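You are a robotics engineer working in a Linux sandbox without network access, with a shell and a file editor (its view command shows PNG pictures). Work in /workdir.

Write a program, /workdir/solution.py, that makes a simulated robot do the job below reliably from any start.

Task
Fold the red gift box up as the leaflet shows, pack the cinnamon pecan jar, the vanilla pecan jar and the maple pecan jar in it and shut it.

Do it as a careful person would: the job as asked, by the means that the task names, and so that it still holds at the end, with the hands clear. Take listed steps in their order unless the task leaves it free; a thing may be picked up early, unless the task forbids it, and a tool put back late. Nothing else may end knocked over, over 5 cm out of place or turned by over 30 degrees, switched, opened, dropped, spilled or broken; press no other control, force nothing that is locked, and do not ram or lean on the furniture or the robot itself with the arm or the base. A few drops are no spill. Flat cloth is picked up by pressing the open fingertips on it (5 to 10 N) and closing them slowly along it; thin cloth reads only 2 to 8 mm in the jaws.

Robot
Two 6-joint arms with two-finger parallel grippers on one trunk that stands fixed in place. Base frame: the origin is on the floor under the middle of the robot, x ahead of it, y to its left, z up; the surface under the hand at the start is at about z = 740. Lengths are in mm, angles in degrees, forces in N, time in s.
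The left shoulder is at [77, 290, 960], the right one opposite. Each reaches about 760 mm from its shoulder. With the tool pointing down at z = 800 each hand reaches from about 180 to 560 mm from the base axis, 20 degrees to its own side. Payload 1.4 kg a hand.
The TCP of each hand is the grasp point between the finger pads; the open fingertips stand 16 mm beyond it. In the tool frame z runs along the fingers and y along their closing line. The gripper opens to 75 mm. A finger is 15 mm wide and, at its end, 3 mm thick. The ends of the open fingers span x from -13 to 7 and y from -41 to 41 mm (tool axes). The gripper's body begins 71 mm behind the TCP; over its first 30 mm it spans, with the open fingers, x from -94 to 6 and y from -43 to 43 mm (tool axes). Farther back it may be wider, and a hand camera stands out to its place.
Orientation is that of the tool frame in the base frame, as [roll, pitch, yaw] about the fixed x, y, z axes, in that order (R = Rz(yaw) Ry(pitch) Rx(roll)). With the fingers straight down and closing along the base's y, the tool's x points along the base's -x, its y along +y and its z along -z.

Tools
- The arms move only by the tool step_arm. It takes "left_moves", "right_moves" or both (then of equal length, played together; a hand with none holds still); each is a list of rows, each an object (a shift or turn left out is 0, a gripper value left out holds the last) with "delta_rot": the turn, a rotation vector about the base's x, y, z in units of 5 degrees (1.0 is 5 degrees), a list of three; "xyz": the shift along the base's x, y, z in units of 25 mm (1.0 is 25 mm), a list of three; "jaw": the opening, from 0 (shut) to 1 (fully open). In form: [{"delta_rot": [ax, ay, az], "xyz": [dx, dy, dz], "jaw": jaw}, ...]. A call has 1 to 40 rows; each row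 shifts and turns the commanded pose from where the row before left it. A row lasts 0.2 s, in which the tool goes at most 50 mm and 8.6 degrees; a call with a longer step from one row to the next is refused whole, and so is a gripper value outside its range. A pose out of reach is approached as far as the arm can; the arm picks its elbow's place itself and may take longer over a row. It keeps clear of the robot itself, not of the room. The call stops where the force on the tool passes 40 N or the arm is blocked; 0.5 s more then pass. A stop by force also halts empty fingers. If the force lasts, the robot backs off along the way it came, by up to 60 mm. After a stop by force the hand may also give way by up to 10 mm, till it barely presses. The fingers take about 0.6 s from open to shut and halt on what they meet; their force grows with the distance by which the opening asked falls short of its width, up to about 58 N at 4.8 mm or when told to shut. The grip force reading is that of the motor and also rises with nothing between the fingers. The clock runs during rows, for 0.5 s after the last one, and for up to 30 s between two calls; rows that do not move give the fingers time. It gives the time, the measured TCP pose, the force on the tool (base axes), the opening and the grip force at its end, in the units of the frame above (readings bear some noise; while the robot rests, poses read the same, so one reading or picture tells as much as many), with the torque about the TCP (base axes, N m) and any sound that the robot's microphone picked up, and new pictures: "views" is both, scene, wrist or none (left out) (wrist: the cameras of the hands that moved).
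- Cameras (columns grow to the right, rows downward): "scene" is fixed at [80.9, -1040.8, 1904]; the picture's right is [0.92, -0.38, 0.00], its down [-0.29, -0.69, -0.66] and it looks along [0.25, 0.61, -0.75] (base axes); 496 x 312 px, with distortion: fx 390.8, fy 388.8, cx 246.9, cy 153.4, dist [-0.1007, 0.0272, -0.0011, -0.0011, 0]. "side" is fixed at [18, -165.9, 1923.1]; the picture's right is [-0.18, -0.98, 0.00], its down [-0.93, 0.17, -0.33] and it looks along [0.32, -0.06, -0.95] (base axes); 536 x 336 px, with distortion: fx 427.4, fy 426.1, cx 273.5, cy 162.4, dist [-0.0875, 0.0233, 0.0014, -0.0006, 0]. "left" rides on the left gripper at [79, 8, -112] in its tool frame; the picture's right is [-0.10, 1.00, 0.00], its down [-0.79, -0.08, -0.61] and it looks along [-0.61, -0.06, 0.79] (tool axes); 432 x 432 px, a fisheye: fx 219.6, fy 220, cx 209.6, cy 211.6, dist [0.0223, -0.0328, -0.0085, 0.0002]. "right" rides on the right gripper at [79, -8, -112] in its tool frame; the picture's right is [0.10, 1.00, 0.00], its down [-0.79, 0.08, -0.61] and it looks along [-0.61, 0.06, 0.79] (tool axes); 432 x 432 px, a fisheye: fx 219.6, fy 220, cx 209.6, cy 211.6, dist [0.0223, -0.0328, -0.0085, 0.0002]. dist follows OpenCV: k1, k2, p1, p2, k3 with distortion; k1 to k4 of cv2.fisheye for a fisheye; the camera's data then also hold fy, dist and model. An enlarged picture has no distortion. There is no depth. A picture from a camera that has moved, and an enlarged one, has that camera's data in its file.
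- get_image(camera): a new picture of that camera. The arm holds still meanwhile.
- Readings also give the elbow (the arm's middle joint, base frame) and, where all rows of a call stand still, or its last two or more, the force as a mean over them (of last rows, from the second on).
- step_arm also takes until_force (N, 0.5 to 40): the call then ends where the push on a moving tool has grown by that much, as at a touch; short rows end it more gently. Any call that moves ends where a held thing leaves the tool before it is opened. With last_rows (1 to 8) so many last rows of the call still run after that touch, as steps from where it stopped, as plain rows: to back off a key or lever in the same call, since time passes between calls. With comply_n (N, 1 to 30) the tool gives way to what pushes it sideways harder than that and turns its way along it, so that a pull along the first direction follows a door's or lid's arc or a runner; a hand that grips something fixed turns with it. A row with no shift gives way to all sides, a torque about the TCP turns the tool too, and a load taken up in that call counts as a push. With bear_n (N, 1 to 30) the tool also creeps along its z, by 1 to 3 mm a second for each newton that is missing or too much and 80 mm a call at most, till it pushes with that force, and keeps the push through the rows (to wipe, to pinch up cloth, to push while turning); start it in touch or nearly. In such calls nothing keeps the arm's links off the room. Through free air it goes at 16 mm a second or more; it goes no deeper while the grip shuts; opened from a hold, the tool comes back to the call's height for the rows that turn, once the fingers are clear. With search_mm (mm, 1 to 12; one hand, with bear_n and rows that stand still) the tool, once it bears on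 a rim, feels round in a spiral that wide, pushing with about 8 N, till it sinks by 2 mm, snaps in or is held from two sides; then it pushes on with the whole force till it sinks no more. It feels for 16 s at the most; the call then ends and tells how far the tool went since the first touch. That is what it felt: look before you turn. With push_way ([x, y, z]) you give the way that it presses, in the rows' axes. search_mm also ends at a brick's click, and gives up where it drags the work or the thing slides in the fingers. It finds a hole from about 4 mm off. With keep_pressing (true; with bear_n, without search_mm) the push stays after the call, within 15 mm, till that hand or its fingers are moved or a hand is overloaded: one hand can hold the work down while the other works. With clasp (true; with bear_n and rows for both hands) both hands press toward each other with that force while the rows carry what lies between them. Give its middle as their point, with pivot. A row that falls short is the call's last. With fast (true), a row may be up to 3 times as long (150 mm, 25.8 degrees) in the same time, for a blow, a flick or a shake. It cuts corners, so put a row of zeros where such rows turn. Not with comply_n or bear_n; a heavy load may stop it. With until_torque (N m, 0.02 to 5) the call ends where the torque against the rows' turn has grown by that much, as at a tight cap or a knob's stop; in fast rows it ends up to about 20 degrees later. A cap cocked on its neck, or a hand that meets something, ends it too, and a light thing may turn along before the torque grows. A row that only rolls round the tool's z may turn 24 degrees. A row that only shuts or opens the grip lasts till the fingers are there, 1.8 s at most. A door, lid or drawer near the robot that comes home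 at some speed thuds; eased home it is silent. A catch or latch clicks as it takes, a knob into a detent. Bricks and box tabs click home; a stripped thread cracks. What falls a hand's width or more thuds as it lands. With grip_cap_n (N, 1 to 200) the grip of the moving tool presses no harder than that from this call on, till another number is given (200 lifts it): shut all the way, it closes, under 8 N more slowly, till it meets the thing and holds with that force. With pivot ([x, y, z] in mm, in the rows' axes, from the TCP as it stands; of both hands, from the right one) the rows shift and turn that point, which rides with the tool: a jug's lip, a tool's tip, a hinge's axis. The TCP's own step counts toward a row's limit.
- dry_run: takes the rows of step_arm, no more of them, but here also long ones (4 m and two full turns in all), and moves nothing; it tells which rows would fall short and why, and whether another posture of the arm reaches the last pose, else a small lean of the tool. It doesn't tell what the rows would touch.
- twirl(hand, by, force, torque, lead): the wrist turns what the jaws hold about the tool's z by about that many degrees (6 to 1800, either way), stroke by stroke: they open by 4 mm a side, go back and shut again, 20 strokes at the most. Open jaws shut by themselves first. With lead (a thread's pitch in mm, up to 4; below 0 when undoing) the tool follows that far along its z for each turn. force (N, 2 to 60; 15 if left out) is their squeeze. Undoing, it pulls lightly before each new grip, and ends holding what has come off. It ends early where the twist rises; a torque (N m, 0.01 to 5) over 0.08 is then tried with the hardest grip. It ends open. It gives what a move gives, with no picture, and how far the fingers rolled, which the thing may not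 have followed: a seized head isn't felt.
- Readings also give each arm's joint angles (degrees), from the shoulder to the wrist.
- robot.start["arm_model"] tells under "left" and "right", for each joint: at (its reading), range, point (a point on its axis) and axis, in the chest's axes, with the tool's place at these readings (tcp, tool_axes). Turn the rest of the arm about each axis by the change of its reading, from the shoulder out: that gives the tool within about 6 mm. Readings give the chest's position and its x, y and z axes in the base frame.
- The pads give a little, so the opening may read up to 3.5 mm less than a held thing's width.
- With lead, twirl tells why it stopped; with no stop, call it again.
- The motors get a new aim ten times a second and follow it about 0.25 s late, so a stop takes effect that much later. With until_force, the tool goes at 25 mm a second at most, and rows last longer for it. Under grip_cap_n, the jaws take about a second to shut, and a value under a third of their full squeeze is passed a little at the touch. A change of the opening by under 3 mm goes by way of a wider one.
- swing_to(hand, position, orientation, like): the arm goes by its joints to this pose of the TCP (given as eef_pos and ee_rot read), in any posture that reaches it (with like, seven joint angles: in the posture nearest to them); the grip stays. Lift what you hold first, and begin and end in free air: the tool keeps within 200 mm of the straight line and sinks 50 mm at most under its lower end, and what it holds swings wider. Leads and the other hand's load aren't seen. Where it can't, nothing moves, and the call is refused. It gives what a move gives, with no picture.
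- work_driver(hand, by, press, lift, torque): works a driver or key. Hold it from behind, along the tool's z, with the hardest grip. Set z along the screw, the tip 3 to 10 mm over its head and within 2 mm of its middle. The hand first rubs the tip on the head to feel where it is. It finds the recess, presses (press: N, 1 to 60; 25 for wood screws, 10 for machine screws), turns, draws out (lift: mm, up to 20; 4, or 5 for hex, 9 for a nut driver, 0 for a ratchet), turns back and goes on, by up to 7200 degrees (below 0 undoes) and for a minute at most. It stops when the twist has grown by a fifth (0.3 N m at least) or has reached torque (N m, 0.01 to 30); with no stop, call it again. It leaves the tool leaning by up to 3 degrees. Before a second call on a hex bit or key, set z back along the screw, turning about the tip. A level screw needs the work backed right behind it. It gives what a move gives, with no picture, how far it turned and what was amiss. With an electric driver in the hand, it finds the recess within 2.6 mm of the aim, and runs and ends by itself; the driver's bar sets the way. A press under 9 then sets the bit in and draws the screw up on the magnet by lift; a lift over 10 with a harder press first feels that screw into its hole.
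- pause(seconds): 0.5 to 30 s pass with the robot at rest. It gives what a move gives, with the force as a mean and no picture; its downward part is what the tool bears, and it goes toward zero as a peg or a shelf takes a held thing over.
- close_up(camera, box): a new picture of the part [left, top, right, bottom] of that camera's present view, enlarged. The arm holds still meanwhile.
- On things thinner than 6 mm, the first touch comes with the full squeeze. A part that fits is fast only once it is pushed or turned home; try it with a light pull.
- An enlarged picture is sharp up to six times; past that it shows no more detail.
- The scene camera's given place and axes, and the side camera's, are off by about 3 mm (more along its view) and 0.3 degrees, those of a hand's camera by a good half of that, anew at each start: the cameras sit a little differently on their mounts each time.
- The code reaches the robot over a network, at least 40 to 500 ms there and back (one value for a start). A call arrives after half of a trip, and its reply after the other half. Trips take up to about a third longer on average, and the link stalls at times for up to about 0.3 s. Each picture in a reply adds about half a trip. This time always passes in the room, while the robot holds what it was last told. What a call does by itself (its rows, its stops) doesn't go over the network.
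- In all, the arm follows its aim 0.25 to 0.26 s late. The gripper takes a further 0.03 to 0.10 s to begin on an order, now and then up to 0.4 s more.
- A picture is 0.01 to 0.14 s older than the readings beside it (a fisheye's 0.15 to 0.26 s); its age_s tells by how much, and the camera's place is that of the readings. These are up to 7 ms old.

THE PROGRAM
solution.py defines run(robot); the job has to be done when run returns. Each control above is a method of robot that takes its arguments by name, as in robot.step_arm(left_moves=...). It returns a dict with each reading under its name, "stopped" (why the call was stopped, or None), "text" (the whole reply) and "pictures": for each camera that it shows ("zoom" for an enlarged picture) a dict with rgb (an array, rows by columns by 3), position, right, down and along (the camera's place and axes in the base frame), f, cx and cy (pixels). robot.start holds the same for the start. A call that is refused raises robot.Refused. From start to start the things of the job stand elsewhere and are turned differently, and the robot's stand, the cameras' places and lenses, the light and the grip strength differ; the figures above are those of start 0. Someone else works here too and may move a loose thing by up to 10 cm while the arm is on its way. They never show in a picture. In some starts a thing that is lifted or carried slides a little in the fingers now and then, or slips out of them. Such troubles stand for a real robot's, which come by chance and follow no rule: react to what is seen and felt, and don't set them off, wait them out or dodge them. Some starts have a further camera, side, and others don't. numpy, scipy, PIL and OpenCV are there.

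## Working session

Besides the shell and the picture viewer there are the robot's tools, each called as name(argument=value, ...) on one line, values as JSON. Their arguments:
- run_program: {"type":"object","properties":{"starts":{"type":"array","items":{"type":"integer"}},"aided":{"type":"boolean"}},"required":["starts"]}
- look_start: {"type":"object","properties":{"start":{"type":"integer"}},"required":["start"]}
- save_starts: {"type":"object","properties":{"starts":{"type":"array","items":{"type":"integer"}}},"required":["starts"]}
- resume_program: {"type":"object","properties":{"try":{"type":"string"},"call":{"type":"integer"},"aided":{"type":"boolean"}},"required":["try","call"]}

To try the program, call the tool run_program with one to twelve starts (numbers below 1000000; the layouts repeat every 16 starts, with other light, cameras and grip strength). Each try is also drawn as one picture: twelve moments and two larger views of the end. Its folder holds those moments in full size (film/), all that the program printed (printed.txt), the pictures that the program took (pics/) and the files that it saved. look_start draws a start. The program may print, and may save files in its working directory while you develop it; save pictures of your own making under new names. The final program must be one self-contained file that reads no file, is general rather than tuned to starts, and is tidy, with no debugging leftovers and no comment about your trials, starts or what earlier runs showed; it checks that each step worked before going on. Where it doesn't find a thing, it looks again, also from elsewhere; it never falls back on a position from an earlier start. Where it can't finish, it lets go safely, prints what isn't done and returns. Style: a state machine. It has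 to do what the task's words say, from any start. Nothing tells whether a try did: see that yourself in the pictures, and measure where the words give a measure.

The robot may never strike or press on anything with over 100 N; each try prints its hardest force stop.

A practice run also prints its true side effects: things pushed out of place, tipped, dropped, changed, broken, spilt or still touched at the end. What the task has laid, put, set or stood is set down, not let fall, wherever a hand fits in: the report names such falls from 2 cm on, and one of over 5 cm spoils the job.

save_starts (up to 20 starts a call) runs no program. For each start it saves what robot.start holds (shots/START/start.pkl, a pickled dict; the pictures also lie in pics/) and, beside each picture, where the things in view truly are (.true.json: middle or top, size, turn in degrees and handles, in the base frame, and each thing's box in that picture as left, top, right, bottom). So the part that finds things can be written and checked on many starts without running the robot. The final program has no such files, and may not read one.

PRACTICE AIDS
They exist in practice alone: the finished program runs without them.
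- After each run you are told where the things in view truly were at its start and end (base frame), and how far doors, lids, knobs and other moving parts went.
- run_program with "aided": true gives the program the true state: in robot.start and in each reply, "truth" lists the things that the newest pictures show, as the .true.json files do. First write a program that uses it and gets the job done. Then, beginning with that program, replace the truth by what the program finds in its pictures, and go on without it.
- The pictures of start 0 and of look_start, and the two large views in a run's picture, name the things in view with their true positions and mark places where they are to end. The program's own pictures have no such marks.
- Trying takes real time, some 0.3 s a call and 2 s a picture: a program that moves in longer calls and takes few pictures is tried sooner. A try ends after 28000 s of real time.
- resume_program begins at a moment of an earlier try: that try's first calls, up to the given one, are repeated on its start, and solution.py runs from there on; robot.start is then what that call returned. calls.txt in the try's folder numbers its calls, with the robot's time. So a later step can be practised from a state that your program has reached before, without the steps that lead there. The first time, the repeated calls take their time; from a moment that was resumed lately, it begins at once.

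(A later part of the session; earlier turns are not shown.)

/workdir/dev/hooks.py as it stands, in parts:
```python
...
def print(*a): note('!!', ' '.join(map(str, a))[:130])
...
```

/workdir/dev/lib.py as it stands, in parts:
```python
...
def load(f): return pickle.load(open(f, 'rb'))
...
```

run_program(starts=[140,141,142,143,147,151,152,155], aided=true)

```text
start 140: the program ran to its end; ended at 748 s after 553 calls; force stops 0; side effects: none; picture: runs/092_start140/film.png
truly, at the start (base frame, mm): red gift box middle [346.0, 105.0, 741.0], turned 142.0 degrees; cinnamon pecan jar middle [531.0, 373.0, 761.0], turned 173.0 degrees; red gift box inside top [343.0, 102.0, 743.0], turned 142.0 degrees; vanilla pecan jar middle [393.0, 445.0, 761.0], turned -38.0 degrees; maple pecan jar middle [207.0, -441.0, 761.0], turned -162.0 degrees; red gift box right front ear middle [302.0, 251.0, 741.0], turned to -0.0 degrees (shut 90.0, open 0.0); large flame ring middle [255.0, 330.0, 749.0], turned -81.0 degrees; red gift box front wall middle [401.0, 175.0, 741.0], turned to 0.0 degrees (shut 90.0, open 0.0); red gift box lid middle [236.0, -33.0, 741.0], turned to -0.0 degrees (shut 90.0, open 0.0); red gift box back wall middle [290.0, 35.0, 741.0], turned to -0.0 degrees (shut 90.0, open 0.0); red gift box right outer wall middle [239.0, 190.0, 741.0], turned to -0.0 degrees (shut 90.0, open 0.0); red gift box left lid wing middle [327.0, -105.0, 741.0], turned to 0.0 degrees (shut 90.0, open 0.0); red gift box right wall top middle [211.0, 212.0, 741.0], turned to 0.0 degrees (shut 90.0, open 0.0); red gift box tuck flap middle [184.0, -99.0, 741.0], turned to -0.0 degrees (shut 90.0, open 0.0); red gift box left back ear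 middle [389.0, -41.0, 741.0], turned to 0.0 degrees (shut 90.0, open 0.0); red gift box right inner wall middle [183.0, 234.0, 741.0], turned to 0.0 degrees (shut 90.0, open 0.0)
truly, at the end (base frame, mm): red gift box middle [398.0, 28.0, 741.0], turned -91.0 degrees; cinnamon pecan jar middle [395.0, -26.0, 764.0], turned 91.0 degrees; red gift box inside top [402.0, 28.0, 743.0], turned -91.0 degrees; vanilla pecan jar middle [400.0, 28.0, 764.0], turned -130.0 degrees; maple pecan jar middle [399.0, 82.0, 764.0], turned -95.0 degrees; red gift box left wall top middle [401.0, 128.0, 806.0], turned to 92.4 degrees (shut 90.0, open 0.0); red gift box right wall top middle [396.0, -72.0, 806.0], turned to 90.5 degrees (shut 90.0, open 0.0); red gift box left lid wing middle [402.0, 119.0, 780.0], turned to 91.6 degrees (shut 90.0, open 0.0); red gift box right lid wing middle [397.0, -63.0, 780.0], turned to 92.3 degrees (shut 90.0, open 0.0); red gift box left outer wall middle [401.0, 132.0, 774.0], turned to 89.6 degrees (shut 90.0, open 0.0); red gift box right outer wall middle [396.0, -75.0, 774.0], turned to 89.6 degrees (shut 90.0, open 0.0); red gift box left inner wall middle [401.0, 125.0, 774.0], turned to 87.0 degrees (shut 90.0, open 0.0); red gift box left front ear middle [369.0, 129.0, 773.0], turned to 89.5 degrees (shut 90.0, open 0.0); red gift box right inner wall middle [396.0, -68.0, 774.0], turned to 88.8 degrees (shut 90.0, open 0.0); red gift box right front ear middle [364.0, -71.0, 773.0], turned to 89.5 degrees (shut 90.0, open 0.0); red gift box left back ear middle [431.0, 128.0, 772.0], turned to 89.5 degrees (shut 90.0, open 0.0)
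truly, parts that move: red gift box right front ear turns from 90 (shut) to 0 (open) degrees: -0 at the start, -78.9 to 158.8 on the way, 89.5 at the end; red gift box front wall turns from 90 (shut) to 0 (open) degrees: 0 at the start, 0 to 161.9 on the way, 89.2 at the end; red gift box lid turns from 90 (shut) to 0 (open) degrees: -0 at the start, -23.9 to 91.5 on the way, 91.2 at the end; red gift box back wall turns from 90 (shut) to 0 (open) degrees: -0 at the start, -0.4 to 91.5 on the way, 91.2 at the end; red gift box right outer wall turns from 90 (shut) to 0 (open) degrees: -0 at the start, -0.1 to 90.4 on the way, 89.6 at the end; red gift box left lid wing turns from 90 (shut) to 0 (open) degrees: 0 at the start, -3.6 to 172 on the way, 91.6 at the end; red gift box right wall top turns from 90 (shut) to 0 (open) degrees: 0 at the start, -2 to 90.9 on the way, 90.5 at the end; red gift box tuck flap turns from 90 (shut) to 0 (open) degrees: -0 at the start, -1.2 to 127.1 on the way, 88.4 at the end

start 141: the program ran to its end; ended at 760 s after 540 calls; force stops 0; side effects: none; picture: runs/092_start141/film.png
truly, at the start (base frame, mm): red gift box middle [303.0, -130.0, 741.0], turned -95.0 degrees; cinnamon pecan jar middle [436.0, 292.0, 761.0], turned -159.0 degrees; red gift box inside top [307.0, -131.0, 743.0], turned -95.0 degrees; vanilla pecan jar middle [352.0, 420.0, 761.0], turned 175.0 degrees; maple pecan jar middle [249.0, -429.0, 761.0], turned 3.0 degrees; red gift box left inner wall middle [321.0, 76.0, 741.0], turned to 0.0 degrees (shut 90.0, open 0.0); red gift box left wall top middle [318.0, 41.0, 741.0], turned to 0.0 degrees (shut 90.0, open 0.0); red gift box left front ear middle [226.0,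 1.0, 741.0], turned to -0.0 degrees (shut 90.0, open 0.0); red gift box left outer wall middle [315.0, 5.0, 741.0], turned to -0.0 degrees (shut 90.0, open 0.0); large flame ring middle [255.0, 230.0, 749.0], turned -81.0 degrees; red gift box front wall middle [215.0, -123.0, 741.0], turned to 0.0 degrees (shut 90.0, open 0.0); red gift box back wall middle [392.0, -138.0, 741.0], turned to -0.0 degrees (shut 90.0, open 0.0); red gift box left back ear middle [401.0, -13.0, 741.0], turned to 0.0 degrees (shut 90.0, open 0.0); red gift box right outer wall middle [292.0, -266.0, 741.0], turned to -0.0 degrees (shut 90.0, open 0.0); red gift box right front ear middle [206.0, -248.0, 741.0], turned to -0.0 degrees (shut 90.0, open 0.0); red gift box right back ear middle [380.0, -262.0, 741.0], turned to 0.0 degrees (shut 90.0, open 0.0)
truly, at the end (base frame, mm): red gift box middle [406.0, 20.0, 741.0], turned -93.0 degrees; cinnamon pecan jar middle [392.0, -35.0, 764.0], turned 124.0 degrees; red gift box inside top [410.0, 20.0, 743.0], turned -93.0 degrees; vanilla pecan jar middle [397.0, 16.0, 764.0], turned 83.0 degrees; maple pecan jar middle [403.0, 75.0, 764.0], turned 60.0 degrees; red gift box right wall top middle [401.0, -80.0, 807.0], turned to 82.7 degrees (shut 90.0, open 0.0); red gift box left wall top middle [412.0, 120.0, 807.0], turned to 77.9 degrees (shut 90.0, open 0.0); red gift box right lid wing middle [404.0, -71.0, 780.0], turned to 92.4 degrees (shut 90.0, open 0.0); red gift box left lid wing middle [414.0, 111.0, 780.0], turned to 92.5 degrees (shut 90.0, open 0.0); red gift box right outer wall middle [400.0, -83.0, 774.0], turned to 89.6 degrees (shut 90.0, open 0.0); red gift box right inner wall middle [401.0, -76.0, 775.0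], turned to 96.6 degrees (shut 90.0, open 0.0); red gift box left inner wall middle [411.0, 117.0, 776.0], turned to 101.4 degrees (shut 90.0, open 0.0); red gift box left outer wall middle [412.0, 124.0, 774.0], turned to 89.7 degrees (shut 90.0, open 0.0); red gift box right front ear middle [370.0, -78.0, 772.0], turned to 89.5 degrees (shut 90.0, open 0.0); red gift box right back ear middle [432.0, -81.0, 773.0], turned to 89.5 degrees (shut 90.0, open 0.0); red gift box left front ear middle [381.0, 122.0, 772.0], turned to 89.5 degrees (shut 90.0, open 0.0)
truly, parts that move: red gift box left inner wall turns from 90 (shut) to 0 (open) degrees: 0 at the start, -0.1 to 124.6 on the way, 101.4 at the end; red gift box left wall top turns from 90 (shut) to 0 (open) degrees: 0 at the start, -2.1 to 80.6 on the way, 77.9 at the end; red gift box left front ear turns from 90 (shut) to 0 (open) degrees: -0 at the start, -78.8 to 160.2 on the way, 89.5 at the end; red gift box left outer wall turns from 90 (shut) to 0 (open) degrees: -0 at the start, -1.2 to 90.5 on the way, 89.7 at the end; red gift box front wall turns from 90 (shut) to 0 (open) degrees: 0 at the start, 0 to 161.9 on the way, 91.2 at the end; red gift box back wall turns from 90 (shut) to 0 (open) degrees: -0 at the start, -0.3 to 89.4 on the way, 89.3 at the end; red gift box left back ear turns from 90 (shut) to 0 (open) degrees: 0 at the start, 0 to 172 on the way, 89.5 at the end; red gift box right outer wall turns from 90 (shut) to 0 (open) degrees: -0 at the start, -0.6 to 90.5 on the way, 89.6 at the end

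start 142: the program ran to its end; ended at 889 s after 561 calls; force stops 0; side effects: none; picture: runs/092_start142/film.png
truly, at the start (base frame, mm): red gift box middle [405.0, -18.0, 741.0], turned -81.0 degrees; cinnamon pecan jar middle [598.0, 378.0, 761.0], turned -164.0 degrees; red gift box inside top [409.0, -17.0, 743.0], turned -81.0 degrees; vanilla pecan jar middle [579.0, 244.0, 761.0], turned 0.0 degrees; maple pecan jar middle [348.0, -345.0, 761.0], turned -3.0 degrees; red gift box right front ear middle [337.0, -154.0, 741.0], turned to -0.0 degrees (shut 90.0, open 0.0); red gift box front wall middle [318.0, -31.0, 741.0], turned to 0.0 degrees (shut 90.0, open 0.0); red gift box right outer wall middle [426.0, -152.0, 741.0], turned to -0.0 degrees (shut 90.0, open 0.0); red gift box right wall top middle [431.0, -188.0, 741.0], turned to 0.0 degrees (shut 90.0, open 0.0); red gift box right inner wall middle [436.0, -222.0, 741.0], turned to 0.0 degrees (shut 90.0, open 0.0); red gift box right back ear middle [511.0, -128.0, 741.0], turned to 0.0 degrees (shut 90.0, open 0.0); red gift box left front ear middle [300.0, 93.0, 741.0], turned to -0.0 degrees (shut 90.0, open 0.0); red gift box back wall middle [494.0, -4.0, 741.0], turned to -0.0 degrees (shut 90.0, open 0.0); red gift box left outer wall middle [385.0, 117.0, 741.0], turned to -0.0 degrees (shut 90.0, open 0.0); large flame ring middle [405.0, 330.0, 749.0], turned -81.0 degrees; red gift box left wall top middle [380.0, 152.0, 741.0], turned to 0.0 degrees (shut 90.0, open 0.0)
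truly, at the end (base frame, mm): red gift box middle [410.0, 25.0, 741.0], turned -92.0 degrees; cinnamon pecan jar middle [407.0, -29.0, 764.0], turned 112.0 degrees; red gift box inside top [414.0, 25.0, 743.0], turned -92.0 degrees; vanilla pecan jar middle [411.0, 23.0, 764.0], turned -63.0 degrees; maple pecan jar middle [411.0, 82.0, 764.0], turned 77.0 degrees; red gift box right wall top middle [406.0, -75.0, 807.0], turned to 86.2 degrees (shut 90.0, open 0.0); red gift box left wall top middle [414.0, 126.0, 807.0], turned to 88.5 degrees (shut 90.0, open 0.0); red gift box right lid wing middle [410.0, -66.0, 780.0], turned to 91.8 degrees (shut 90.0, open 0.0); red gift box left lid wing middle [417.0, 116.0, 780.0], turned to 92.2 degrees (shut 90.0, open 0.0); red gift box right outer wall middle [406.0, -78.0, 774.0], turned to 89.6 degrees (shut 90.0, open 0.0); red gift box right inner wall middle [406.0, -71.0, 775.0], turned to 93.2 degrees (shut 90.0, open 0.0); red gift box left outer wall middle [414.0, 129.0, 774.0], turned to 89.6 degrees (shut 90.0, open 0.0); red gift box left inner wall middle [414.0, 122.0, 775.0], turned to 90.9 degrees (shut 90.0, open 0.0); red gift box right front ear middle [375.0, -73.0, 772.0], turned to 89.5 degrees (shut 90.0, open 0.0); red gift box left front ear middle [384.0, 127.0, 772.0], turned to 89.5 degrees (shut 90.0, open 0.0); red gift box left back ear middle [446.0, 124.0, 773.0], turned to 89.5 degrees (shut 90.0, open 0.0)
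truly, parts that move: red gift box right front ear turns from 90 (shut) to 0 (open) degrees: -0 at the start, -77.4 to 158.9 on the way, 89.5 at the end; red gift box front wall turns from 90 (shut) to 0 (open) degrees: 0 at the start, 0 to 161.2 on the way, 91.2 at the end; red gift box right outer wall turns from 90 (shut) to 0 (open) degrees: -0 at the start, -0.5 to 90.4 on the way, 89.6 at the end; red gift box right wall top turns from 90 (shut) to 0 (open) degrees: 0 at the start, -2.2 to 87.7 on the way, 86.2 at the end; red gift box right inner wall turns from 90 (shut) to 0 (open) degrees: 0 at the start, 0 to 110.1 on the way, 93.2 at the end; red gift box right back ear turns from 90 (shut) to 0 (open) degrees: 0 at the start, 0 to 172 on the way, 89.5 at the end; red gift box left front ear turns from 90 (shut) to 0 (open) degrees: -0 at the start, -77.4 to 159.6 on the way, 89.5 at the end; red gift box back wall turns from 90 (shut) to 0 (open) degrees: -0 at the start, -0.4 to 91.4 on the way, 89.3 at the end

start 143: the program ran to its end; ended at 718 s after 528 calls; force stops 0; side effects: none; picture: runs/092_start143/film.png
truly, at the start (base frame, mm): red gift box middle [446.0, -84.0, 741.0], turned -87.0 degrees; cinnamon pecan jar middle [386.0, 225.0, 761.0], turned -117.0 degrees; red gift box inside top [450.0, -84.0, 743.0], turned -87.0 degrees; vanilla pecan jar middle [539.0, 175.0, 761.0], turned 154.0 degrees; maple pecan jar middle [299.0, -465.0, 761.0], turned -154.0 degrees; red gift box right front ear middle [365.0, -214.0, 741.0], turned to -0.0 degrees (shut 90.0, open 0.0); red gift box left front ear middle [351.0, 36.0, 741.0], turned to -0.0 degrees (shut 90.0, open 0.0); red gift box right outer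 wall middle [453.0, -220.0, 741.0], turned to -0.0 degrees (shut 90.0, open 0.0); red gift box right wall top middle [455.0, -256.0, 741.0], turned to 0.0 degrees (shut 90.0, open 0.0); red gift box right inner wall middle [457.0, -291.0, 741.0], turned to 0.0 degrees (shut 90.0, open 0.0); red gift box front wall middle [357.0, -89.0, 741.0], turned to 0.0 degrees (shut 90.0, open 0.0); red gift box left outer wall middle [438.0, 52.0, 741.0], turned to -0.0 degrees (shut 90.0, open 0.0); large flame ring middle [305.0, 230.0, 749.0], turned -81.0 degrees; red gift box left wall top middle [436.0, 88.0, 741.0], turned to 0.0 degrees (shut 90.0, open 0.0); red gift box left inner wall middle [435.0, 123.0, 741.0], turned to 0.0 degrees (shut 90.0, open 0.0); red gift box right back ear middle [540.0, -204.0, 741.0], turned to 0.0 degrees (shut 90.0, open 0.0)
truly, at the end (base frame, mm): red gift box middle [402.0, 21.0, 741.0], turned -95.0 degrees; cinnamon pecan jar middle [394.0, -36.0, 764.0], turned 165.0 degrees; red gift box inside top [406.0, 21.0, 743.0], turned -95.0 degrees; vanilla pecan jar middle [403.0, 17.0, 764.0], turned 88.0 degrees; maple pecan jar middle [408.0, 73.0, 764.0], turned -75.0 degrees; red gift box right wall top middle [393.0, -78.0, 807.0], turned to 88.4 degrees (shut 90.0, open 0.0); red gift box left wall top middle [411.0, 121.0, 807.0], turned to 77.9 degrees (shut 90.0, open 0.0); red gift box right lid wing middle [398.0, -70.0, 780.0], turned to 90.5 degrees (shut 90.0, open 0.0); red gift box right outer wall middle [393.0, -82.0, 774.0], turned to 89.6 degrees (shut 90.0, open 0.0); red gift box left lid wing middle [414.0, 113.0, 780.0], turned to 89.3 degrees (shut 90.0, open 0.0); red gift box right inner wall middle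 [394.0, -75.0, 775.0], turned to 90.9 degrees (shut 90.0, open 0.0); red gift box left inner wall middle [410.0, 117.0, 776.0], turned to 101.3 degrees (shut 90.0, open 0.0); red gift box left outer wall middle [411.0, 124.0, 774.0], turned to 89.7 degrees (shut 90.0, open 0.0); red gift box right back ear middle [425.0, -81.0, 773.0], turned to 89.5 degrees (shut 90.0, open 0.0); red gift box left front ear middle [380.0, 124.0, 772.0], turned to 89.5 degrees (shut 90.0, open 0.0); red gift box right front ear middle [363.0, -76.0, 772.0], turned to 89.5 degrees (shut 90.0, open 0.0)
truly, parts that move: red gift box right front ear turns from 90 (shut) to 0 (open) degrees: -0 at the start, -78.9 to 158.7 on the way, 89.5 at the end; red gift box left front ear turns from 90 (shut) to 0 (open) degrees: -0 at the start, -78.9 to 158.1 on the way, 89.5 at the end; red gift box right outer wall turns from 90 (shut) to 0 (open) degrees: -0 at the start, -0.3 to 90.4 on the way, 89.6 at the end; red gift box right wall top turns from 90 (shut) to 0 (open) degrees: 0 at the start, -1.7 to 88.9 on the way, 88.4 at the end; red gift box right inner wall turns from 90 (shut) to 0 (open) degrees: 0 at the start, -0.1 to 122.7 on the way, 90.9 at the end; red gift box front wall turns from 90 (shut) to 0 (open) degrees: 0 at the start, 0 to 161.8 on the way, 91.2 at the end; red gift box left outer wall turns from 90 (shut) to 0 (open) degrees: -0 at the start, -0.3 to 90.5 on the way, 89.7 at the end; red gift box left wall top turns from 90 (shut) to 0 (open) degrees: 0 at the start, -1.8 to 81.7 on the way, 77.9 at the end

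start 147: the program ran to its end; ended at 774 s after 575 calls; force stops 1, the hardest at 40 N; side effects: none; picture: runs/092_start147/film.png
truly, at the start (base frame, mm): red gift box middle [339.0, -178.0, 742.0], turned -119.0 degrees; cinnamon pecan jar middle [541.0, 272.0, 761.0], turned 154.0 degrees; red gift box inside top [343.0, -180.0, 743.0], turned -119.0 degrees; vanilla pecan jar middle [431.0, 204.0, 761.0], turned 5.0 degrees; maple pecan jar middle [469.0, -355.0, 764.0], turned 96.0 degrees; red gift box back wall middle [417.0, -221.0, 741.0], turned to -0.0 degrees (shut 90.0, open 0.0); red gift box left back ear middle [476.0, -111.0, 742.0], turned to 0.0 degrees (shut 90.0, open 0.0); red gift box lid middle [494.0, -263.0, 741.0], turned to -0.0 degrees (shut 90.0, open 0.0); red gift box front wall middle [261.0, -136.0, 742.0], turned to -0.0 degrees (shut 90.0, open 0.0); red gift box left outer wall middle [404.0, -59.0, 742.0], turned to -0.0 degrees (shut 90.0, open 0.0); red gift box right back ear middle [356.0, -330.0, 741.0], turned to 0.0 degrees (shut 90.0, open 0.0); red gift box right outer wall middle [274.0, -298.0, 741.0], turned to 0.0 degrees (shut 90.0, open 0.0); red gift box left wall top middle [421.0, -28.0, 742.0], turned to -0.0 degrees (shut 90.0, open 0.0); red gift box left lid wing middle [550.0, -161.0, 741.0], turned to 0.0 degrees (shut 90.0, open 0.0); red gift box left front ear middle [322.0, -27.0, 742.0], turned to -0.0 degrees (shut 90.0, open 0.0); red gift box right lid wing middle [438.0, -365.0, 741.0], turned to 0.0 degrees (shut 90.0, open 0.0)
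truly, at the end (base frame, mm): red gift box middle [407.0, 23.0, 741.0], turned -92.0 degrees; cinnamon pecan jar middle [400.0, -30.0, 764.0], turned 79.0 degrees; red gift box inside top [411.0, 23.0, 743.0], turned -92.0 degrees; vanilla pecan jar middle [401.0, 19.0, 764.0], turned -56.0 degrees; red gift box right wall top middle [404.0, -77.0, 807.0], turned to 87.5 degrees (shut 90.0, open 0.0); red gift box left wall top middle [410.0, 123.0, 807.0], turned to 82.8 degrees (shut 90.0, open 0.0); red gift box right lid wing middle [409.0, -68.0, 780.0], turned to 92.3 degrees (shut 90.0, open 0.0); red gift box right outer wall middle [404.0, -81.0, 774.0], turned to 89.6 degrees (shut 90.0, open 0.0); red gift box left lid wing middle [414.0, 114.0, 780.0], turned to 92.0 degrees (shut 90.0, open 0.0); red gift box right inner wall middle [404.0, -73.0, 775.0], turned to 91.8 degrees (shut 90.0, open 0.0); red gift box left outer wall middle [410.0, 126.0, 774.0], turned to 89.6 degrees (shut 90.0, open 0.0); red gift box left inner wall middle [410.0, 119.0, 775.0], turned to 96.5 degrees (shut 90.0, open 0.0); red gift box right front ear middle [373.0, -76.0, 772.0], turned to 89.5 degrees (shut 90.0, open 0.0); red gift box right back ear middle [436.0, -78.0, 773.0], turned to 89.5 degrees (shut 90.0, open 0.0); red gift box left front ear middle [379.0, 124.0, 772.0], turned to 89.5 degrees (shut 90.0, open 0.0); red gift box left back ear middle [442.0, 122.0, 773.0], turned to 89.5 degrees (shut 90.0, open 0.0)
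truly, parts that move: red gift box back wall turns from 90 (shut) to 0 (open) degrees: -0 at the start, -0.5 to 89.2 on the way, 88.1 at the end; red gift box left back ear turns from 90 (shut) to 0 (open) degrees: 0 at the start, 0 to 172 on the way, 89.5 at the end; red gift box lid turns from 90 (shut) to 0 (open) degrees: -0 at the start, -22.3 to 97.3 on the way, 94.3 at the end; red gift box front wall turns from 90 (shut) to 0 (open) degrees: -0 at the start, -0 to 162 on the way, 91.2 at the end; red gift box left outer wall turns from 90 (shut) to 0 (open) degrees: -0 at the start, -0.6 to 90.5 on the way, 89.6 at the end; red gift box right back ear turns from 90 (shut) to 0 (open) degrees: 0 at the start, 0 to 172 on the way, 89.5 at the end; red gift box right outer wall turns from 90 (shut) to 0 (open) degrees: 0 at the start, -0.7 to 90.4 on the way, 89.6 at the end; red gift box left wall top turns from 90 (shut) to 0 (open) degrees: -0 at the start, -2 to 83.9 on the way, 82.8 at the end

start 151: the program ran to its end; ended at 762 s after 561 calls; force stops 3, the hardest at 56 N; side effects: none; picture: runs/092_start151/film.png
truly, at the start (base frame, mm): red gift box middle [407.0, -108.0, 741.0], turned -49.0 degrees; cinnamon pecan jar middle [450.0, 256.0, 761.0], turned -38.0 degrees; red gift box inside top [410.0, -105.0, 743.0], turned -49.0 degrees; vanilla pecan jar middle [566.0, 241.0, 761.0], turned -128.0 degrees; maple pecan jar middle [343.0, -402.0, 761.0], turned -28.0 degrees; red gift box left inner wall middle [271.0, 49.0, 741.0], turned to -0.0 degrees (shut 90.0, open 0.0); red gift box left wall top middle [295.0, 22.0, 741.0], turned to -0.0 degrees (shut 90.0, open 0.0); large flame ring middle [355.0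, 180.0, 749.0], turned -81.0 degrees; red gift box left back ear middle [391.0, 44.0, 741.0], turned to 0.0 degrees (shut 90.0, open 0.0); red gift box left outer wall middle [318.0, -5.0, 741.0], turned to -0.0 degrees (shut 90.0, open 0.0); red gift box left lid wing middle [464.0, 96.0, 741.0], turned to 0.0 degrees (shut 90.0, open 0.0); red gift box front wall middle [341.0, -166.0, 741.0], turned to 0.0 degrees (shut 90.0, open 0.0); red gift box left front ear middle [259.0, -71.0, 741.0], turned to -0.0 degrees (shut 90.0, open 0.0); red gift box back wall middle [475.0, -49.0, 741.0], turned to -0.0 degrees (shut 90.0, open 0.0); red gift box right front ear middle [423.0, -259.0, 741.0], turned to -0.0 degrees (shut 90.0, open 0.0); red gift box lid middle [541.0, 8.0, 741.0], turned to -0.0 degrees (shut 90.0, open 0.0)
truly, at the end (base frame, mm): red gift box middle [413.0, 31.0, 741.0], turned -93.0 degrees; cinnamon pecan jar middle [403.0, -22.0, 764.0], turned -100.0 degrees; red gift box inside top [417.0, 31.0, 743.0], turned -93.0 degrees; vanilla pecan jar middle [405.0, 26.0, 764.0], turned 171.0 degrees; maple pecan jar middle [407.0, 84.0, 764.0], turned 61.0 degrees; red gift box right wall top middle [407.0, -69.0, 807.0], turned to 85.1 degrees (shut 90.0, open 0.0); red gift box left wall top middle [419.0, 131.0, 807.0], turned to 86.9 degrees (shut 90.0, open 0.0); red gift box right lid wing middle [411.0, -61.0, 780.0], turned to 91.8 degrees (shut 90.0, open 0.0); red gift box left lid wing middle [422.0, 121.0, 780.0], turned to 92.6 degrees (shut 90.0, open 0.0); red gift box right outer wall middle [406.0, -73.0, 774.0], turned to 89.6 degrees (shut 90.0, open 0.0); red gift box right inner wall middle [407.0, -65.0, 775.0], turned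 to 94.3 degrees (shut 90.0, open 0.0); red gift box left outer wall middle [419.0, 134.0, 774.0], turned to 89.6 degrees (shut 90.0, open 0.0); red gift box left inner wall middle [418.0, 127.0, 775.0], turned to 92.4 degrees (shut 90.0, open 0.0); red gift box left front ear middle [388.0, 133.0, 772.0], turned to 89.5 degrees (shut 90.0, open 0.0); red gift box right back ear middle [439.0, -71.0, 773.0], turned to 89.5 degrees (shut 90.0, open 0.0); red gift box right front ear middle [376.0, -67.0, 772.0], turned to 89.5 degrees (shut 90.0, open 0.0)
truly, parts that move: red gift box left inner wall turns from 90 (shut) to 0 (open) degrees: -0 at the start, -0 to 125.1 on the way, 92.4 at the end; red gift box left wall top turns from 90 (shut) to 0 (open) degrees: -0 at the start, -2 to 89.5 on the way, 86.9 at the end; red gift box left back ear turns from 90 (shut) to 0 (open) degrees: 0 at the start, 0 to 172 on the way, 89.9 at the end; red gift box left outer wall turns from 90 (shut) to 0 (open) degrees: -0 at the start, -0.2 to 90.5 on the way, 89.6 at the end; red gift box left lid wing turns from 90 (shut) to 0 (open) degrees: 0 at the start, -1.1 to 172 on the way, 92.6 at the end; red gift box front wall turns from 90 (shut) to 0 (open) degrees: 0 at the start, 0 to 156 on the way, 91.2 at the end; red gift box left front ear turns from 90 (shut) to 0 (open) degrees: -0 at the start, -61.5 to 155 on the way, 89.5 at the end; red gift box back wall turns from 90 (shut) to 0 (open) degrees: -0 at the start, -0.5 to 89.4 on the way, 88.9 at the end

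start 152: the program ran to its end; ended at 858 s after 524 calls; force stops 0; side effects: none; picture: runs/092_start152/film.png
truly, at the start (base frame, mm): red gift box middle [329.0, -112.0, 741.0], turned -107.0 degrees; cinnamon pecan jar middle [442.0, 289.0, 761.0], turned 74.0 degrees; red gift box inside top [333.0, -113.0, 743.0], turned -107.0 degrees; vanilla pecan jar middle [510.0, 152.0, 761.0], turned -16.0 degrees; maple pecan jar middle [315.0, -424.0, 761.0], turned -19.0 degrees; red gift box left inner wall middle [391.0, 86.0, 741.0], turned to 0.0 degrees (shut 90.0, open 0.0); red gift box left wall top middle [380.0, 53.0, 741.0], turned to 0.0 degrees (shut 90.0, open 0.0); red gift box left front ear middle [283.0, 34.0, 741.0], turned to -0.0 degrees (shut 90.0, open 0.0); red gift box left outer wall middle [370.0, 18.0, 741.0], turned to -0.0 degrees (shut 90.0, open 0.0); red gift box right outer wall middle [289.0, -241.0, 741.0], turned to -0.0 degrees (shut 90.0, open 0.0); red gift box right back ear middle [376.0, -257.0, 741.0], turned to 0.0 degrees (shut 90.0, open 0.0); red gift box right wall top middle [278.0, -276.0, 741.0], turned to 0.0 degrees (shut 90.0, open 0.0); red gift box back wall middle [415.0, -138.0, 741.0], turned to -0.0 degrees (shut 90.0, open 0.0); red gift box right inner wall middle [268.0, -309.0, 741.0], turned to 0.0 degrees (shut 90.0, open 0.0); red gift box left back ear middle [450.0, -18.0, 741.0], turned to 0.0 degrees (shut 90.0, open 0.0); red gift box right front ear middle [209.0, -205.0, 741.0], turned to -0.0 degrees (shut 90.0, open 0.0)
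truly, at the end (base frame, mm): red gift box middle [415.0, 13.0, 741.0], turned -97.0 degrees; cinnamon pecan jar middle [408.0, -43.0, 764.0], turned -3.0 degrees; vanilla pecan jar middle [415.0, 9.0, 764.0], turned -69.0 degrees; maple pecan jar middle [419.0, 66.0, 764.0], turned 44.0 degrees; red gift box right wall top middle [404.0, -86.0, 807.0], turned to 88.5 degrees (shut 90.0, open 0.0); red gift box left wall top middle [426.0, 113.0, 807.0], turned to 79.7 degrees (shut 90.0, open 0.0); red gift box right lid wing middle [408.0, -77.0, 780.0], turned to 92.8 degrees (shut 90.0, open 0.0); red gift box left lid wing middle [429.0, 103.0, 780.0], turned to 92.6 degrees (shut 90.0, open 0.0); red gift box right outer wall middle [403.0, -90.0, 774.0], turned to 89.6 degrees (shut 90.0, open 0.0); red gift box right inner wall middle [404.0, -83.0, 775.0], turned to 90.9 degrees (shut 90.0, open 0.0); red gift box left outer wall middle [427.0, 116.0, 774.0], turned to 89.7 degrees (shut 90.0, open 0.0); red gift box left inner wall middle [426.0, 109.0, 776.0], turned to 99.5 degrees (shut 90.0, open 0.0); red gift box left front ear middle [396.0, 116.0, 772.0], turned to 89.5 degrees (shut 90.0, open 0.0); red gift box right back ear middle [435.0, -90.0, 773.0], turned to 89.5 degrees (shut 90.0, open 0.0); red gift box right front ear middle [373.0, -83.0, 772.0], turned to 89.5 degrees (shut 90.0, open 0.0); red gift box left back ear middle [458.0, 109.0, 773.0], turned to 89.5 degrees (shut 90.0, open 0.0)
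truly, parts that move: red gift box left inner wall turns from 90 (shut) to 0 (open) degrees: 0 at the start, -0.1 to 123.1 on the way, 99.5 at the end; red gift box left wall top turns from 90 (shut) to 0 (open) degrees: 0 at the start, -1.4 to 82.2 on the way, 79.7 at the end; red gift box left front ear turns from 90 (shut) to 0 (open) degrees: -0 at the start, -77.2 to 159.1 on the way, 89.5 at the end; red gift box left outer wall turns from 90 (shut) to 0 (open) degrees: -0 at the start, -0.6 to 90.4 on the way, 89.7 at the end; red gift box right outer wall turns from 90 (shut) to 0 (open) degrees: -0 at the start, -0.3 to 90.4 on the way, 89.6 at the end; red gift box right back ear turns from 90 (shut) to 0 (open) degrees: 0 at the start, 0 to 170.9 on the way, 89.5 at the end; red gift box right wall top turns from 90 (shut) to 0 (open) degrees: 0 at the start, -2.5 to 89 on the way, 88.5 at the end; red gift box back wall turns from 90 (shut) to 0 (open) degrees: -0 at the start, -0.4 to 91.1 on the way, 88.8 at the end

start 155: the program ran to its end; ended at 777 s after 546 calls; force stops 0; side effects: none; picture: runs/092_start155/film.png
truly, at the start (base frame, mm): red gift box middle [400.0, 8.0, 741.0], turned -67.0 degrees; cinnamon pecan jar middle [576.0, 395.0, 761.0], turned 140.0 degrees; red gift box inside top [403.0, 10.0, 743.0], turned -67.0 degrees; vanilla pecan jar middle [411.0, 260.0, 761.0], turned 46.0 degrees; maple pecan jar middle [315.0, -401.0, 761.0], turned 3.0 degrees; red gift box front wall middle [318.0, -27.0, 741.0], turned to 0.0 degrees (shut 90.0, open 0.0); red gift box right front ear middle [368.0, -141.0, 741.0], turned to -0.0 degrees (shut 90.0, open 0.0); red gift box left front ear middle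 [270.0, 89.0, 741.0], turned to -0.0 degrees (shut 90.0, open 0.0); large flame ring middle [305.0, 280.0, 749.0], turned -81.0 degrees; red gift box right outer wall middle [453.0, -117.0, 741.0], turned to -0.0 degrees (shut 90.0, open 0.0); red gift box right wall top middle [467.0, -150.0, 741.0], turned to 0.0 degrees (shut 90.0, open 0.0); red gift box left outer wall middle [347.0, 133.0, 741.0], turned to -0.0 degrees (shut 90.0, open 0.0); red gift box right inner wall middle [481.0, -183.0, 741.0], turned to 0.0 degrees (shut 90.0, open 0.0); red gift box back wall middle [482.0, 43.0, 741.0], turned to -0.0 degrees (shut 90.0, open 0.0); red gift box left wall top middle [333.0, 166.0, 741.0], turned to 0.0 degrees (shut 90.0, open 0.0); red gift box right back ear middle [529.0, -73.0, 741.0], turned to 0.0 degrees (shut 90.0, open 0.0)
truly, at the end (base frame, mm): red gift box middle [408.0, 26.0, 741.0], turned -90.0 degrees; cinnamon pecan jar middle [406.0, -28.0, 764.0], turned 59.0 degrees; red gift box inside top [412.0, 26.0, 743.0], turned -90.0 degrees; vanilla pecan jar middle [408.0, 21.0, 764.0], turned -15.0 degrees; maple pecan jar middle [405.0, 82.0, 764.0], turned 63.0 degrees; red gift box left wall top middle [408.0, 126.0, 807.0], turned to 90.1 degrees (shut 90.0, open 0.0); red gift box right wall top middle [408.0, -74.0, 807.0], turned to 84.8 degrees (shut 90.0, open 0.0); red gift box left lid wing middle [412.0, 116.0, 780.0], turned to 93.2 degrees (shut 90.0, open 0.0); red gift box right lid wing middle [411.0, -65.0, 780.0], turned to 93.9 degrees (shut 90.0, open 0.0); red gift box left outer wall middle [408.0, 129.0, 774.0], turned to 89.6 degrees (shut 90.0, open 0.0); red gift box left inner wall middle [408.0, 122.0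, 775.0], turned to 89.3 degrees (shut 90.0, open 0.0); red gift box right outer wall middle [408.0, -78.0, 774.0], turned to 89.6 degrees (shut 90.0, open 0.0); red gift box right inner wall middle [408.0, -71.0, 775.0], turned to 94.5 degrees (shut 90.0, open 0.0); red gift box left front ear middle [377.0, 126.0, 772.0], turned to 89.5 degrees (shut 90.0, open 0.0); red gift box right front ear middle [377.0, -74.0, 772.0], turned to 89.5 degrees (shut 90.0, open 0.0); red gift box left back ear middle [440.0, 126.0, 773.0], turned to 89.5 degrees (shut 90.0, open 0.0)
truly, parts that move: red gift box front wall turns from 90 (shut) to 0 (open) degrees: 0 at the start, 0 to 161.3 on the way, 91.2 at the end; red gift box right front ear turns from 90 (shut) to 0 (open) degrees: -0 at the start, -77.9 to 155.1 on the way, 89.5 at the end; red gift box left front ear turns from 90 (shut) to 0 (open) degrees: -0 at the start, -77.9 to 159.8 on the way, 89.5 at the end; red gift box right outer wall turns from 90 (shut) to 0 (open) degrees: -0 at the start, -0.7 to 90.5 on the way, 89.6 at the end; red gift box right wall top turns from 90 (shut) to 0 (open) degrees: 0 at the start, -1.8 to 88.5 on the way, 84.8 at the end; red gift box left outer wall turns from 90 (shut) to 0 (open) degrees: -0 at the start, -0.4 to 90.5 on the way, 89.6 at the end; red gift box right inner wall turns from 90 (shut) to 0 (open) degrees: 0 at the start, -0.1 to 124.6 on the way, 94.5 at the end; red gift box back wall turns from 90 (shut) to 0 (open) degrees: -0 at the start, -0.5 to 91.1 on the way, 89.1 at the end
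```

```bash
cd /workdir && cat > dev/angles.py <<'E'
import pickle,glob,sys
for d in sorted(glob.glob('/workdir/runs/%s_*'%sys.argv[1])):
    rows=[]
    for f in sorted(glob.glob(d+'/*_fit.pkl')):
        A=pickle.load(open(f,'rb'))[-1]
        rows.append((int(f.split('/')[-1][:4]),A))
    def seq(k,lo):
        o=[];
        for n,A in rows:
            if k in A and A[k]>lo and (not o or abs(o[-1][1]-A[k])>0.9): o.append((n,A[k]))
        return ' '.join('%d:%.0f'%x for x in o[-3:])
    print(d[-3:],'last',rows[-1][0],'| back',seq('back',70),'| topL',seq('topL',60),'| topR',seq('topR',60),'| lid',seq('lid',60),'flap',seq('flap',65))
E
python3 dev/angles.py 092; for d in runs/092_*; do echo $d; grep -h "seated\|rims\|gap closed\|!!\|END" $d/log.txt | cut -c1-130; grep " look " $d/log.txt | tail -1 | cut -c1-130; done
```

```text
140 last 553 | back 320:91 352:84 534:91 | topL 373:87 | topR 445:89 504:86 | lid 534:92 flap 534:88
141 last 540 | back 284:88 311:83 520:86 | topL 382:78 | topR 434:84 490:80 | lid 520:97 flap 520:82
142 last 561 | back 322:91 359:83 543:84 | topL 403:79 | topR 457:87 543:86 | lid 543:98 flap 543:80
143 last 528 | back 298:88 327:83 509:86 | topL 369:78 | topR 420:84 482:80 | lid 509:96 flap 509:83
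147 last 575 | back 384:83 558:85 | topL 425:79 | topR 475:80 531:77 | lid 558:97 flap 558:82
151 last 561 | back 357:84 | topL 379:87 | topR 455:87 513:85 | lid 542:99 flap 542:80
152 last 524 | back 298:90 321:83 | topL 346:80 | topR 419:80 479:75 | lid 507:98 flap 507:80
155 last 546 | back 300:90 336:83 530:85 | topL 373:81 | topR 381:88 484:87 499:85 | lid 530:97 flap 530:82
runs/092_start140
  342 seated | L 22,97,11 e -9,-3,-5 F -6,0,28 o12.3
  366 seated | R 23,-96,12 e -8,4,-4 F -7,1,25 o13.5
  538 gap closed | L -34,26,61 e 0,1,2 F -3,0,12 o51.9
  549 rims | L -2,94,68 e -2,-1,0 F 0,-1,22 o2.2 | R -2,-97,67 e -2,-2,-2 F -1,0,22 o1.9
# END done t=747 real=834 cpu=25
  553 look 403,25,-1 err 5,-3,0 L341/0.86(0,-2,-2) R346/0.96(0,3,-2) lid=85 flap=85
runs/092_start141
  301 seated | L 27,98,13 e -4,-2,-3 F -5,-1,19 o12.6
  325 seated | R 21,-98,11 e -9,2,-5 F -8,1,28 o12.2
  !! packing the jars: the jar is not in the fingers
  525 gap closed | L -33,27,60 e 1,1,1 F -2,-2,13 o50.2
  536 rims | L -2,97,67 e -2,1,-1 F 1,0,20 o2.5 | R -1,-96,67 e -1,-1,-3 F 1,1,22 o1.8
# END done t=759 real=784 cpu=26
  540 look 406,26,-3 err 0,6,0 L283/0.91(-1,-1,0) R287/0.97(0,1,-2) lid=86 flap=92
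runs/092_start142
  !! folding the back ears in: the fingers missed the panel
  349 seated | L 21,98,13 e -10,-2,-3 F -2,-2,15 o13.1
  374 seated | R 21,-96,12 e -9,4,-4 F -5,0,28 o13.4
  546 gap closed | L -33,27,59 e 2,1,0 F -1,0,10 o51.7
  557 rims | L 0,95,68 e 0,-1,0 F -1,0,20 o1.2 | R -1,-96,67 e -1,-1,-2 F 1,1,21 o1.9
# END done t=888 real=869 cpu=25
  561 look 414,27,-3 err 4,2,-1 L275/0.86(0,-1,0) R331/0.96(0,1,-1) lid=86 flap=92
runs/092_start143
  317 seated | L 23,97,12 e -7,-3,-4 F -2,1,16 o13.0
  342 seated | R 20,-100,12 e -11,0,-4 F -5,0,26 o12.2
  513 gap closed | L -33,26,59 e 2,1,0 F -4,0,11 o51.7
  524 rims | L -4,96,67 e -4,0,-1 F 0,0,21 o1.6 | R -2,-98,66 e -2,-2,-2 F 1,1,21 o1.9
# END done t=718 real=785 cpu=24
  528 look 402,22,-4 err 0,1,1 L323/0.87(-1,-1,2) R298/0.97(-2,1,-1) lid=85 flap=94
runs/092_start147
  !! folding the back ears in: stopped in row 5 (right hand): the force on the tool passed its limit at 40 N (the readings are fro
  374 seated | L 22,98,11 e -9,-2,-5 F -3,2,19 o12.6
  399 seated | R 21,-95,17 e -9,5,1 F 2,2,14 o12.3
  561 gap closed | L -33,27,59 e 1,1,0 F -3,-1,12 o50.4
  571 rims | L -1,97,68 e -1,1,-2 F -1,-1,21 o2.7 | R -3,-96,68 e -3,-1,-2 F -1,0,21 o1.8
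# END done t=774 real=835 cpu=25
  575 look 409,30,-1 err 2,7,1 L327/0.85(0,-2,-2) R325/0.96(-1,2,-4) lid=87 flap=87
runs/092_start151
  !! raising the front wall: stopped in row 5 (right hand): the force on the tool passed its limit at 40 N (the readings are from 
  !! raising the front wall: stopped in row 26 (right hand): the force on the tool passed its limit at 40 N (the readings are from
  372 seated | R 21,-97,14 e -10,3,-2 F -1,-1,21 o12.3
  546 gap closed | L -33,27,60 e 1,1,1 F -3,-1,10 o50.2
  557 rims | L -2,96,67 e -2,0,-1 F 0,1,22 o1.4 | R -3,-99,67 e -3,-3,-3 F 1,0,23 o2.1
# END done t=761 real=785 cpu=23
  561 look 410,33,-3 err -3,2,0 L328/0.90(0,-1,1) R297/0.97(-2,1,-2) lid=86 flap=93
runs/092_start152
  311 seated | L 24,98,13 e -6,-2,-3 F -3,-4,22 o13.3
  339 seated | R 23,-100,14 e -8,0,-2 F 1,2,16 o13.0
  511 gap closed | L -34,26,59 e 1,1,0 F -3,0,12 o51.1
  520 rims | L -3,97,66 e -3,2,-2 F 3,-1,20 o2.9 | R -1,-96,66 e -1,-1,-3 F 1,1,21 o1.6
# END done t=857 real=822 cpu=24
  524 look 411,17,-6 err -4,4,1 L321/0.87(-1,-1,2) R280/0.97(-2,1,-1) lid=86 flap=95
runs/092_start155
  326 seated | L 23,97,12 e -8,-3,-4 F -5,-2,22 o13.2
  350 seated | R 20,-97,11 e -11,3,-4 F -4,0,26 o12.4
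  533 gap closed | L -35,26,60 e -1,0,0 F -4,1,14 o51.3
  542 rims | L -4,96,68 e -4,1,-2 F 2,-1,20 o2.3 | R -3,-98,68 e -3,-2,-2 F 0,0,22 o1.7
# END done t=776 real=830 cpu=24
  546 look 414,24,0 err 6,-2,0 L295/0.89(0,-1,0) R267/0.96(1,1,0) lid=88 flap=89
```

```bash
cd /workdir; grep -n -B5 -A3 "passed its limit" runs/092_start151/log.txt | grep -v "!!" | cut -c1-170; grep -B3 -A1 "not in the fingers" runs/092_start141/log.txt | cut -c1-150; grep -B4 "passed its" runs/092_start147/log.txt | cut -c1-150 | head -6
```

```text
33-  74 look 397,-126,1 err 1,0,0 L344/0.98(-1,-2,0) R344/0.99(0,2,1) 
34-# 74 place_blank t=72 real=112
35-# 74 front_wall t=72 real=112
36-  77 aim  err 1,0,0 R110/1.00(1,0,3) 
37-  level [6.5]
38:   > 84 stopped in row 5 (right hand): the force on the tool passed its limit at 40 N
40-# 84 front_wall t=84 real=124
41-  87 trouble | L 1,273,109 e 1,-2,-1 F 1,0,1 o0.0 | R -90,-41,7 e 0,0,0 F -1,2,5 o69.2
42-  94 look 396,-126,1 err 0,0,0 L346/0.97(0,-1,0) R340/0.99(0,1,1) front=0 feL=0/0 feR=0/0
--
52-  119 bent | R -35,-38,51 e 7,2,0 F -2,-2,6 o2.9
53-  123 look 405,-126,-1 err 1,1,0 L328/0.97(0,-1,0) R321/0.99(0,1,0) front=50
54-# 123 front_wall t=142 real=201
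55-  125 aim  err 1,1,0 L157/0.97(1,3,0) 
56-  133 aim  err 1,1,0 R126/0.99(2,3,2) 
57:   > 136 stopped in row 26 (right hand): the force on the tool passed its limit at 40 N
59-# 136 front_wall t=162 real=216
60-  139 trouble | L 37,60,6 e -1,-2,1 F 0,1,7 o0.1 | R -15,-41,26 e 0,0,0 F -4,1,7 o0.0
61-  146 look 432,-136,5 err 1,1,0 L335/0.96(-1,-2,-2) R351/0.99(0,2,-1) front=89/90 feL=-31/-30 feR=-30/-30
--
132-  344 rolled | L 20,97,24 e 0,-2,1 F 1,-1,0 o11.9
133-  345 press 8 clicks 0 | L 24,99,13 e -7,-1,-3 F -5,2,12 o10.0
134-  346 press 16 clicks 0 | L 22,98,11 e -9,-2,-4 F 2,-1,15 o9.8
135-   > 347 stopped in row 1 (left hand): the held thing left the tool; the commanded pose is now the measured one
136-   > 348 heard: click, click
137:   > 348 stopped in row 3 (left hand): the force on the tool passed its limit at 56 N
138-  354 look 424,-2,-4 err 2,2,1 L378/0.96(0,-2,1) R249/0.98(0,2,0) front=86 back=83
139-# 354 lock_left t=491 real=534
140-# 354 lock_right t=491 real=534
  343 jar | L 90,301,12 e 0,0,-1 F 1,0,0 o47.0
   > 344 stopped in row 3 (left hand): the held thing left the tool; the commanded pose is now the measured one
  345 jar | L 91,301,89 e 1,0,-2 F -1,0,-2 o0.0
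  !! packing the jars: the jar is not in the fingers
# 345 pack_jars t=508 real=554
  261 rocked | R 82,-121,20 e 0,-1,-1 F -1,-6,12 o48.6
  264 look 322,-83,-1 err 3,4,1 R142/0.95(0,0,-2) feR=87/81 beR=18/18
# 264 back_ears t=362 real=423
  267 aim  err 3,4,1 R180/0.95(2,-1,4) feR=87/81
   > 269 stopped in row 5 (right hand): the force on the tool passed its limit at 40 N
  !! folding the back ears in: stopped in row 5 (right hand): the force on the tool passed its limit at 40 N (the readings are from aft
```

```bash
cd /workdir && grep -h -A2 "left the tool" runs/0{81,82,87,92}_*/log.txt | grep -c " press "; grep -h " press " runs/0{81,82,87,92}_*/log.txt | awk '{print $3, "clicks", $5}' | sort | uniq -c; grep -h -A1 "left the tool" runs/0{81,82,87,92}_*/log.txt | grep -v "left the tool\|^--" | awk '{print $2, ($2=="press"?$3" "$5:"")}' | sed 's/^[0-9]* $/reply/' | sort | uniq -c; grep -h -A2 "left the tool" runs/0{81,82,87,92}_*/log.txt | grep " press \|seated" | cut -c1-90 | head -20; sed -n '/^class Rig/,/def reaches/p' src/e_rig.py
```

```text
91
     33 16 clicks 0
     19 16 clicks 2
     21 24 clicks 0
     10 24 clicks 2
     17 32 clicks 0
      4 32 clicks 2
     56 8 clicks 0
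     49 8 clicks 2
      1 bent 
      2 flap 
      3 jar 
      1 look 
      3 lowering 
      4 press 16 0
      2 press 16 2
      1 press 24 0
      1 press 32 0
     31 press 8 0
      7 press 8 2
     22 reply
     25 rocked 
     34 rolled 
      6 squeezed 
  328 press 8 clicks 0 | L 25,99,17 e -5,-1,1 F 0,-3,9 o9.2
  329 press 16 clicks 0 | L 23,100,15 e -7,0,-1 F 1,-2,14 o9.2
  358 press 8 clicks 0 | R 26,-97,17 e -5,3,1 F -7,-1,16 o9.6
  449 press 8 clicks 0 | L 23,99,14 e -8,-1,-2 F -7,3,15 o9.5
  474 press 8 clicks 2 | R 25,-100,17 e -6,0,1 F -5,0,22 o9.3
  393 press 8 clicks 0 | L 27,99,14 e -4,-1,-2 F -7,1,16 o9.5
  419 press 8 clicks 0 | R 23,-98,15 e -7,2,-1 F -6,2,18 o9.3
  362 press 8 clicks 0 | L 26,100,15 e -5,0,-1 F -8,-2,22 o9.7
  343 press 8 clicks 0 | L 26,98,16 e -5,-2,0 F -8,0,24 o9.5
  344 press 16 clicks 0 | L 25,98,14 e -6,-2,-2 F -7,-1,28 o9.6
  372 press 8 clicks 0 | R 25,-98,18 e -6,2,2 F 2,3,6 o9.7
  373 press 16 clicks 0 | R 21,-98,15 e -9,2,-1 F 3,2,14 o9.6
  323 press 8 clicks 2 | L 24,98,13 e -7,-2,-3 F -6,2,15 o9.4
  347 press 8 clicks 2 | R 23,-98,19 e -7,2,3 F 4,4,14 o9.9
  441 press 8 clicks 2 | R 25,-100,15 e -6,0,-1 F -4,1,24 o9.2
  281 press 8 clicks 2 | L 23,99,15 e -7,-1,-1 F -8,-1,22 o9.6
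  333 press 8 clicks 0 | L 24,97,16 e -6,-3,0 F -10,-1,29 o9.3
  385 press 8 clicks 2 | L 27,100,14 e -4,0,-2 F -12,2,25 o9.7
  410 press 8 clicks 2 | R 24,-99,18 e -7,1,3 F 5,5,8 o9.8
  353 press 8 clicks 0 | L 23,102,16 e -7,2,0 F -5,-1,18 o9.6
class Rig:
    """Both hands, moved along paths of true poses, and what they know of the box."""

    def __init__(self, robot):
        self.robot = robot
        self.hands = self.left, self.right = [Hand(name, robot.start) for name in ('left', 'right')]
        self.box = None
        self.clicks = 0

    def other(self, hand):
        return self.right if hand is self.left else self.left

    def plan(self, paths, step, turn):
        """Cuts the paths into rows; nothing is changed if one of them is out of reach."""
        rows, joints = [], {hand: hand.joints for hand in paths}
        before = {hand: (hand.goal, hand.command) for hand in paths}
        for targets in zip(*paths.values()):
            starts = np.array([hand.encode(hand.goal) for hand in paths])
            spans = np.array([hand.encode(target) for hand, target in zip(paths, targets)]) - starts
            lengths = [np.linalg.norm(spans[:, k:k + 3], axis=1) / most for k, most in ((0, step), (3, turn), (7, 8))]
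            for share in np.linspace(0, 1, max(int(np.max(lengths) + 0.99), 1) + 1)[1:]:
                changes = {}
                for hand, code in zip(paths, starts + share * spans):
                    *changes[hand], joints[hand], miss = hand.advance(code, joints[hand])
                    if miss > 12:
                        note('miss', hand.name, code, joints[hand])  #dev
                        for each in paths:
                            each.goal, each.command = before[each]
                        raise Trouble(f'the {hand.name} hand cannot reach')
                parts = 1 + int(max(max(np.linalg.norm(shift) / 49, np.linalg.norm(twist) / 8.5)
                                    for shift, twist in changes.values()))
                moves = {hand: {'xyz': (shift / 25 / parts).tolist(), 'delta_rot': (twist / 5 / parts).tolist(),
                                'jaw': float(np.clip(hand.goal.jaw / 75, 0, 1))}
                         for hand, (shift, twist) in changes.items()}
                rows += [Row(moves, {hand: hand.goal for hand in paths})] * parts
        return rows

    def reaches(self, hand, path):
```

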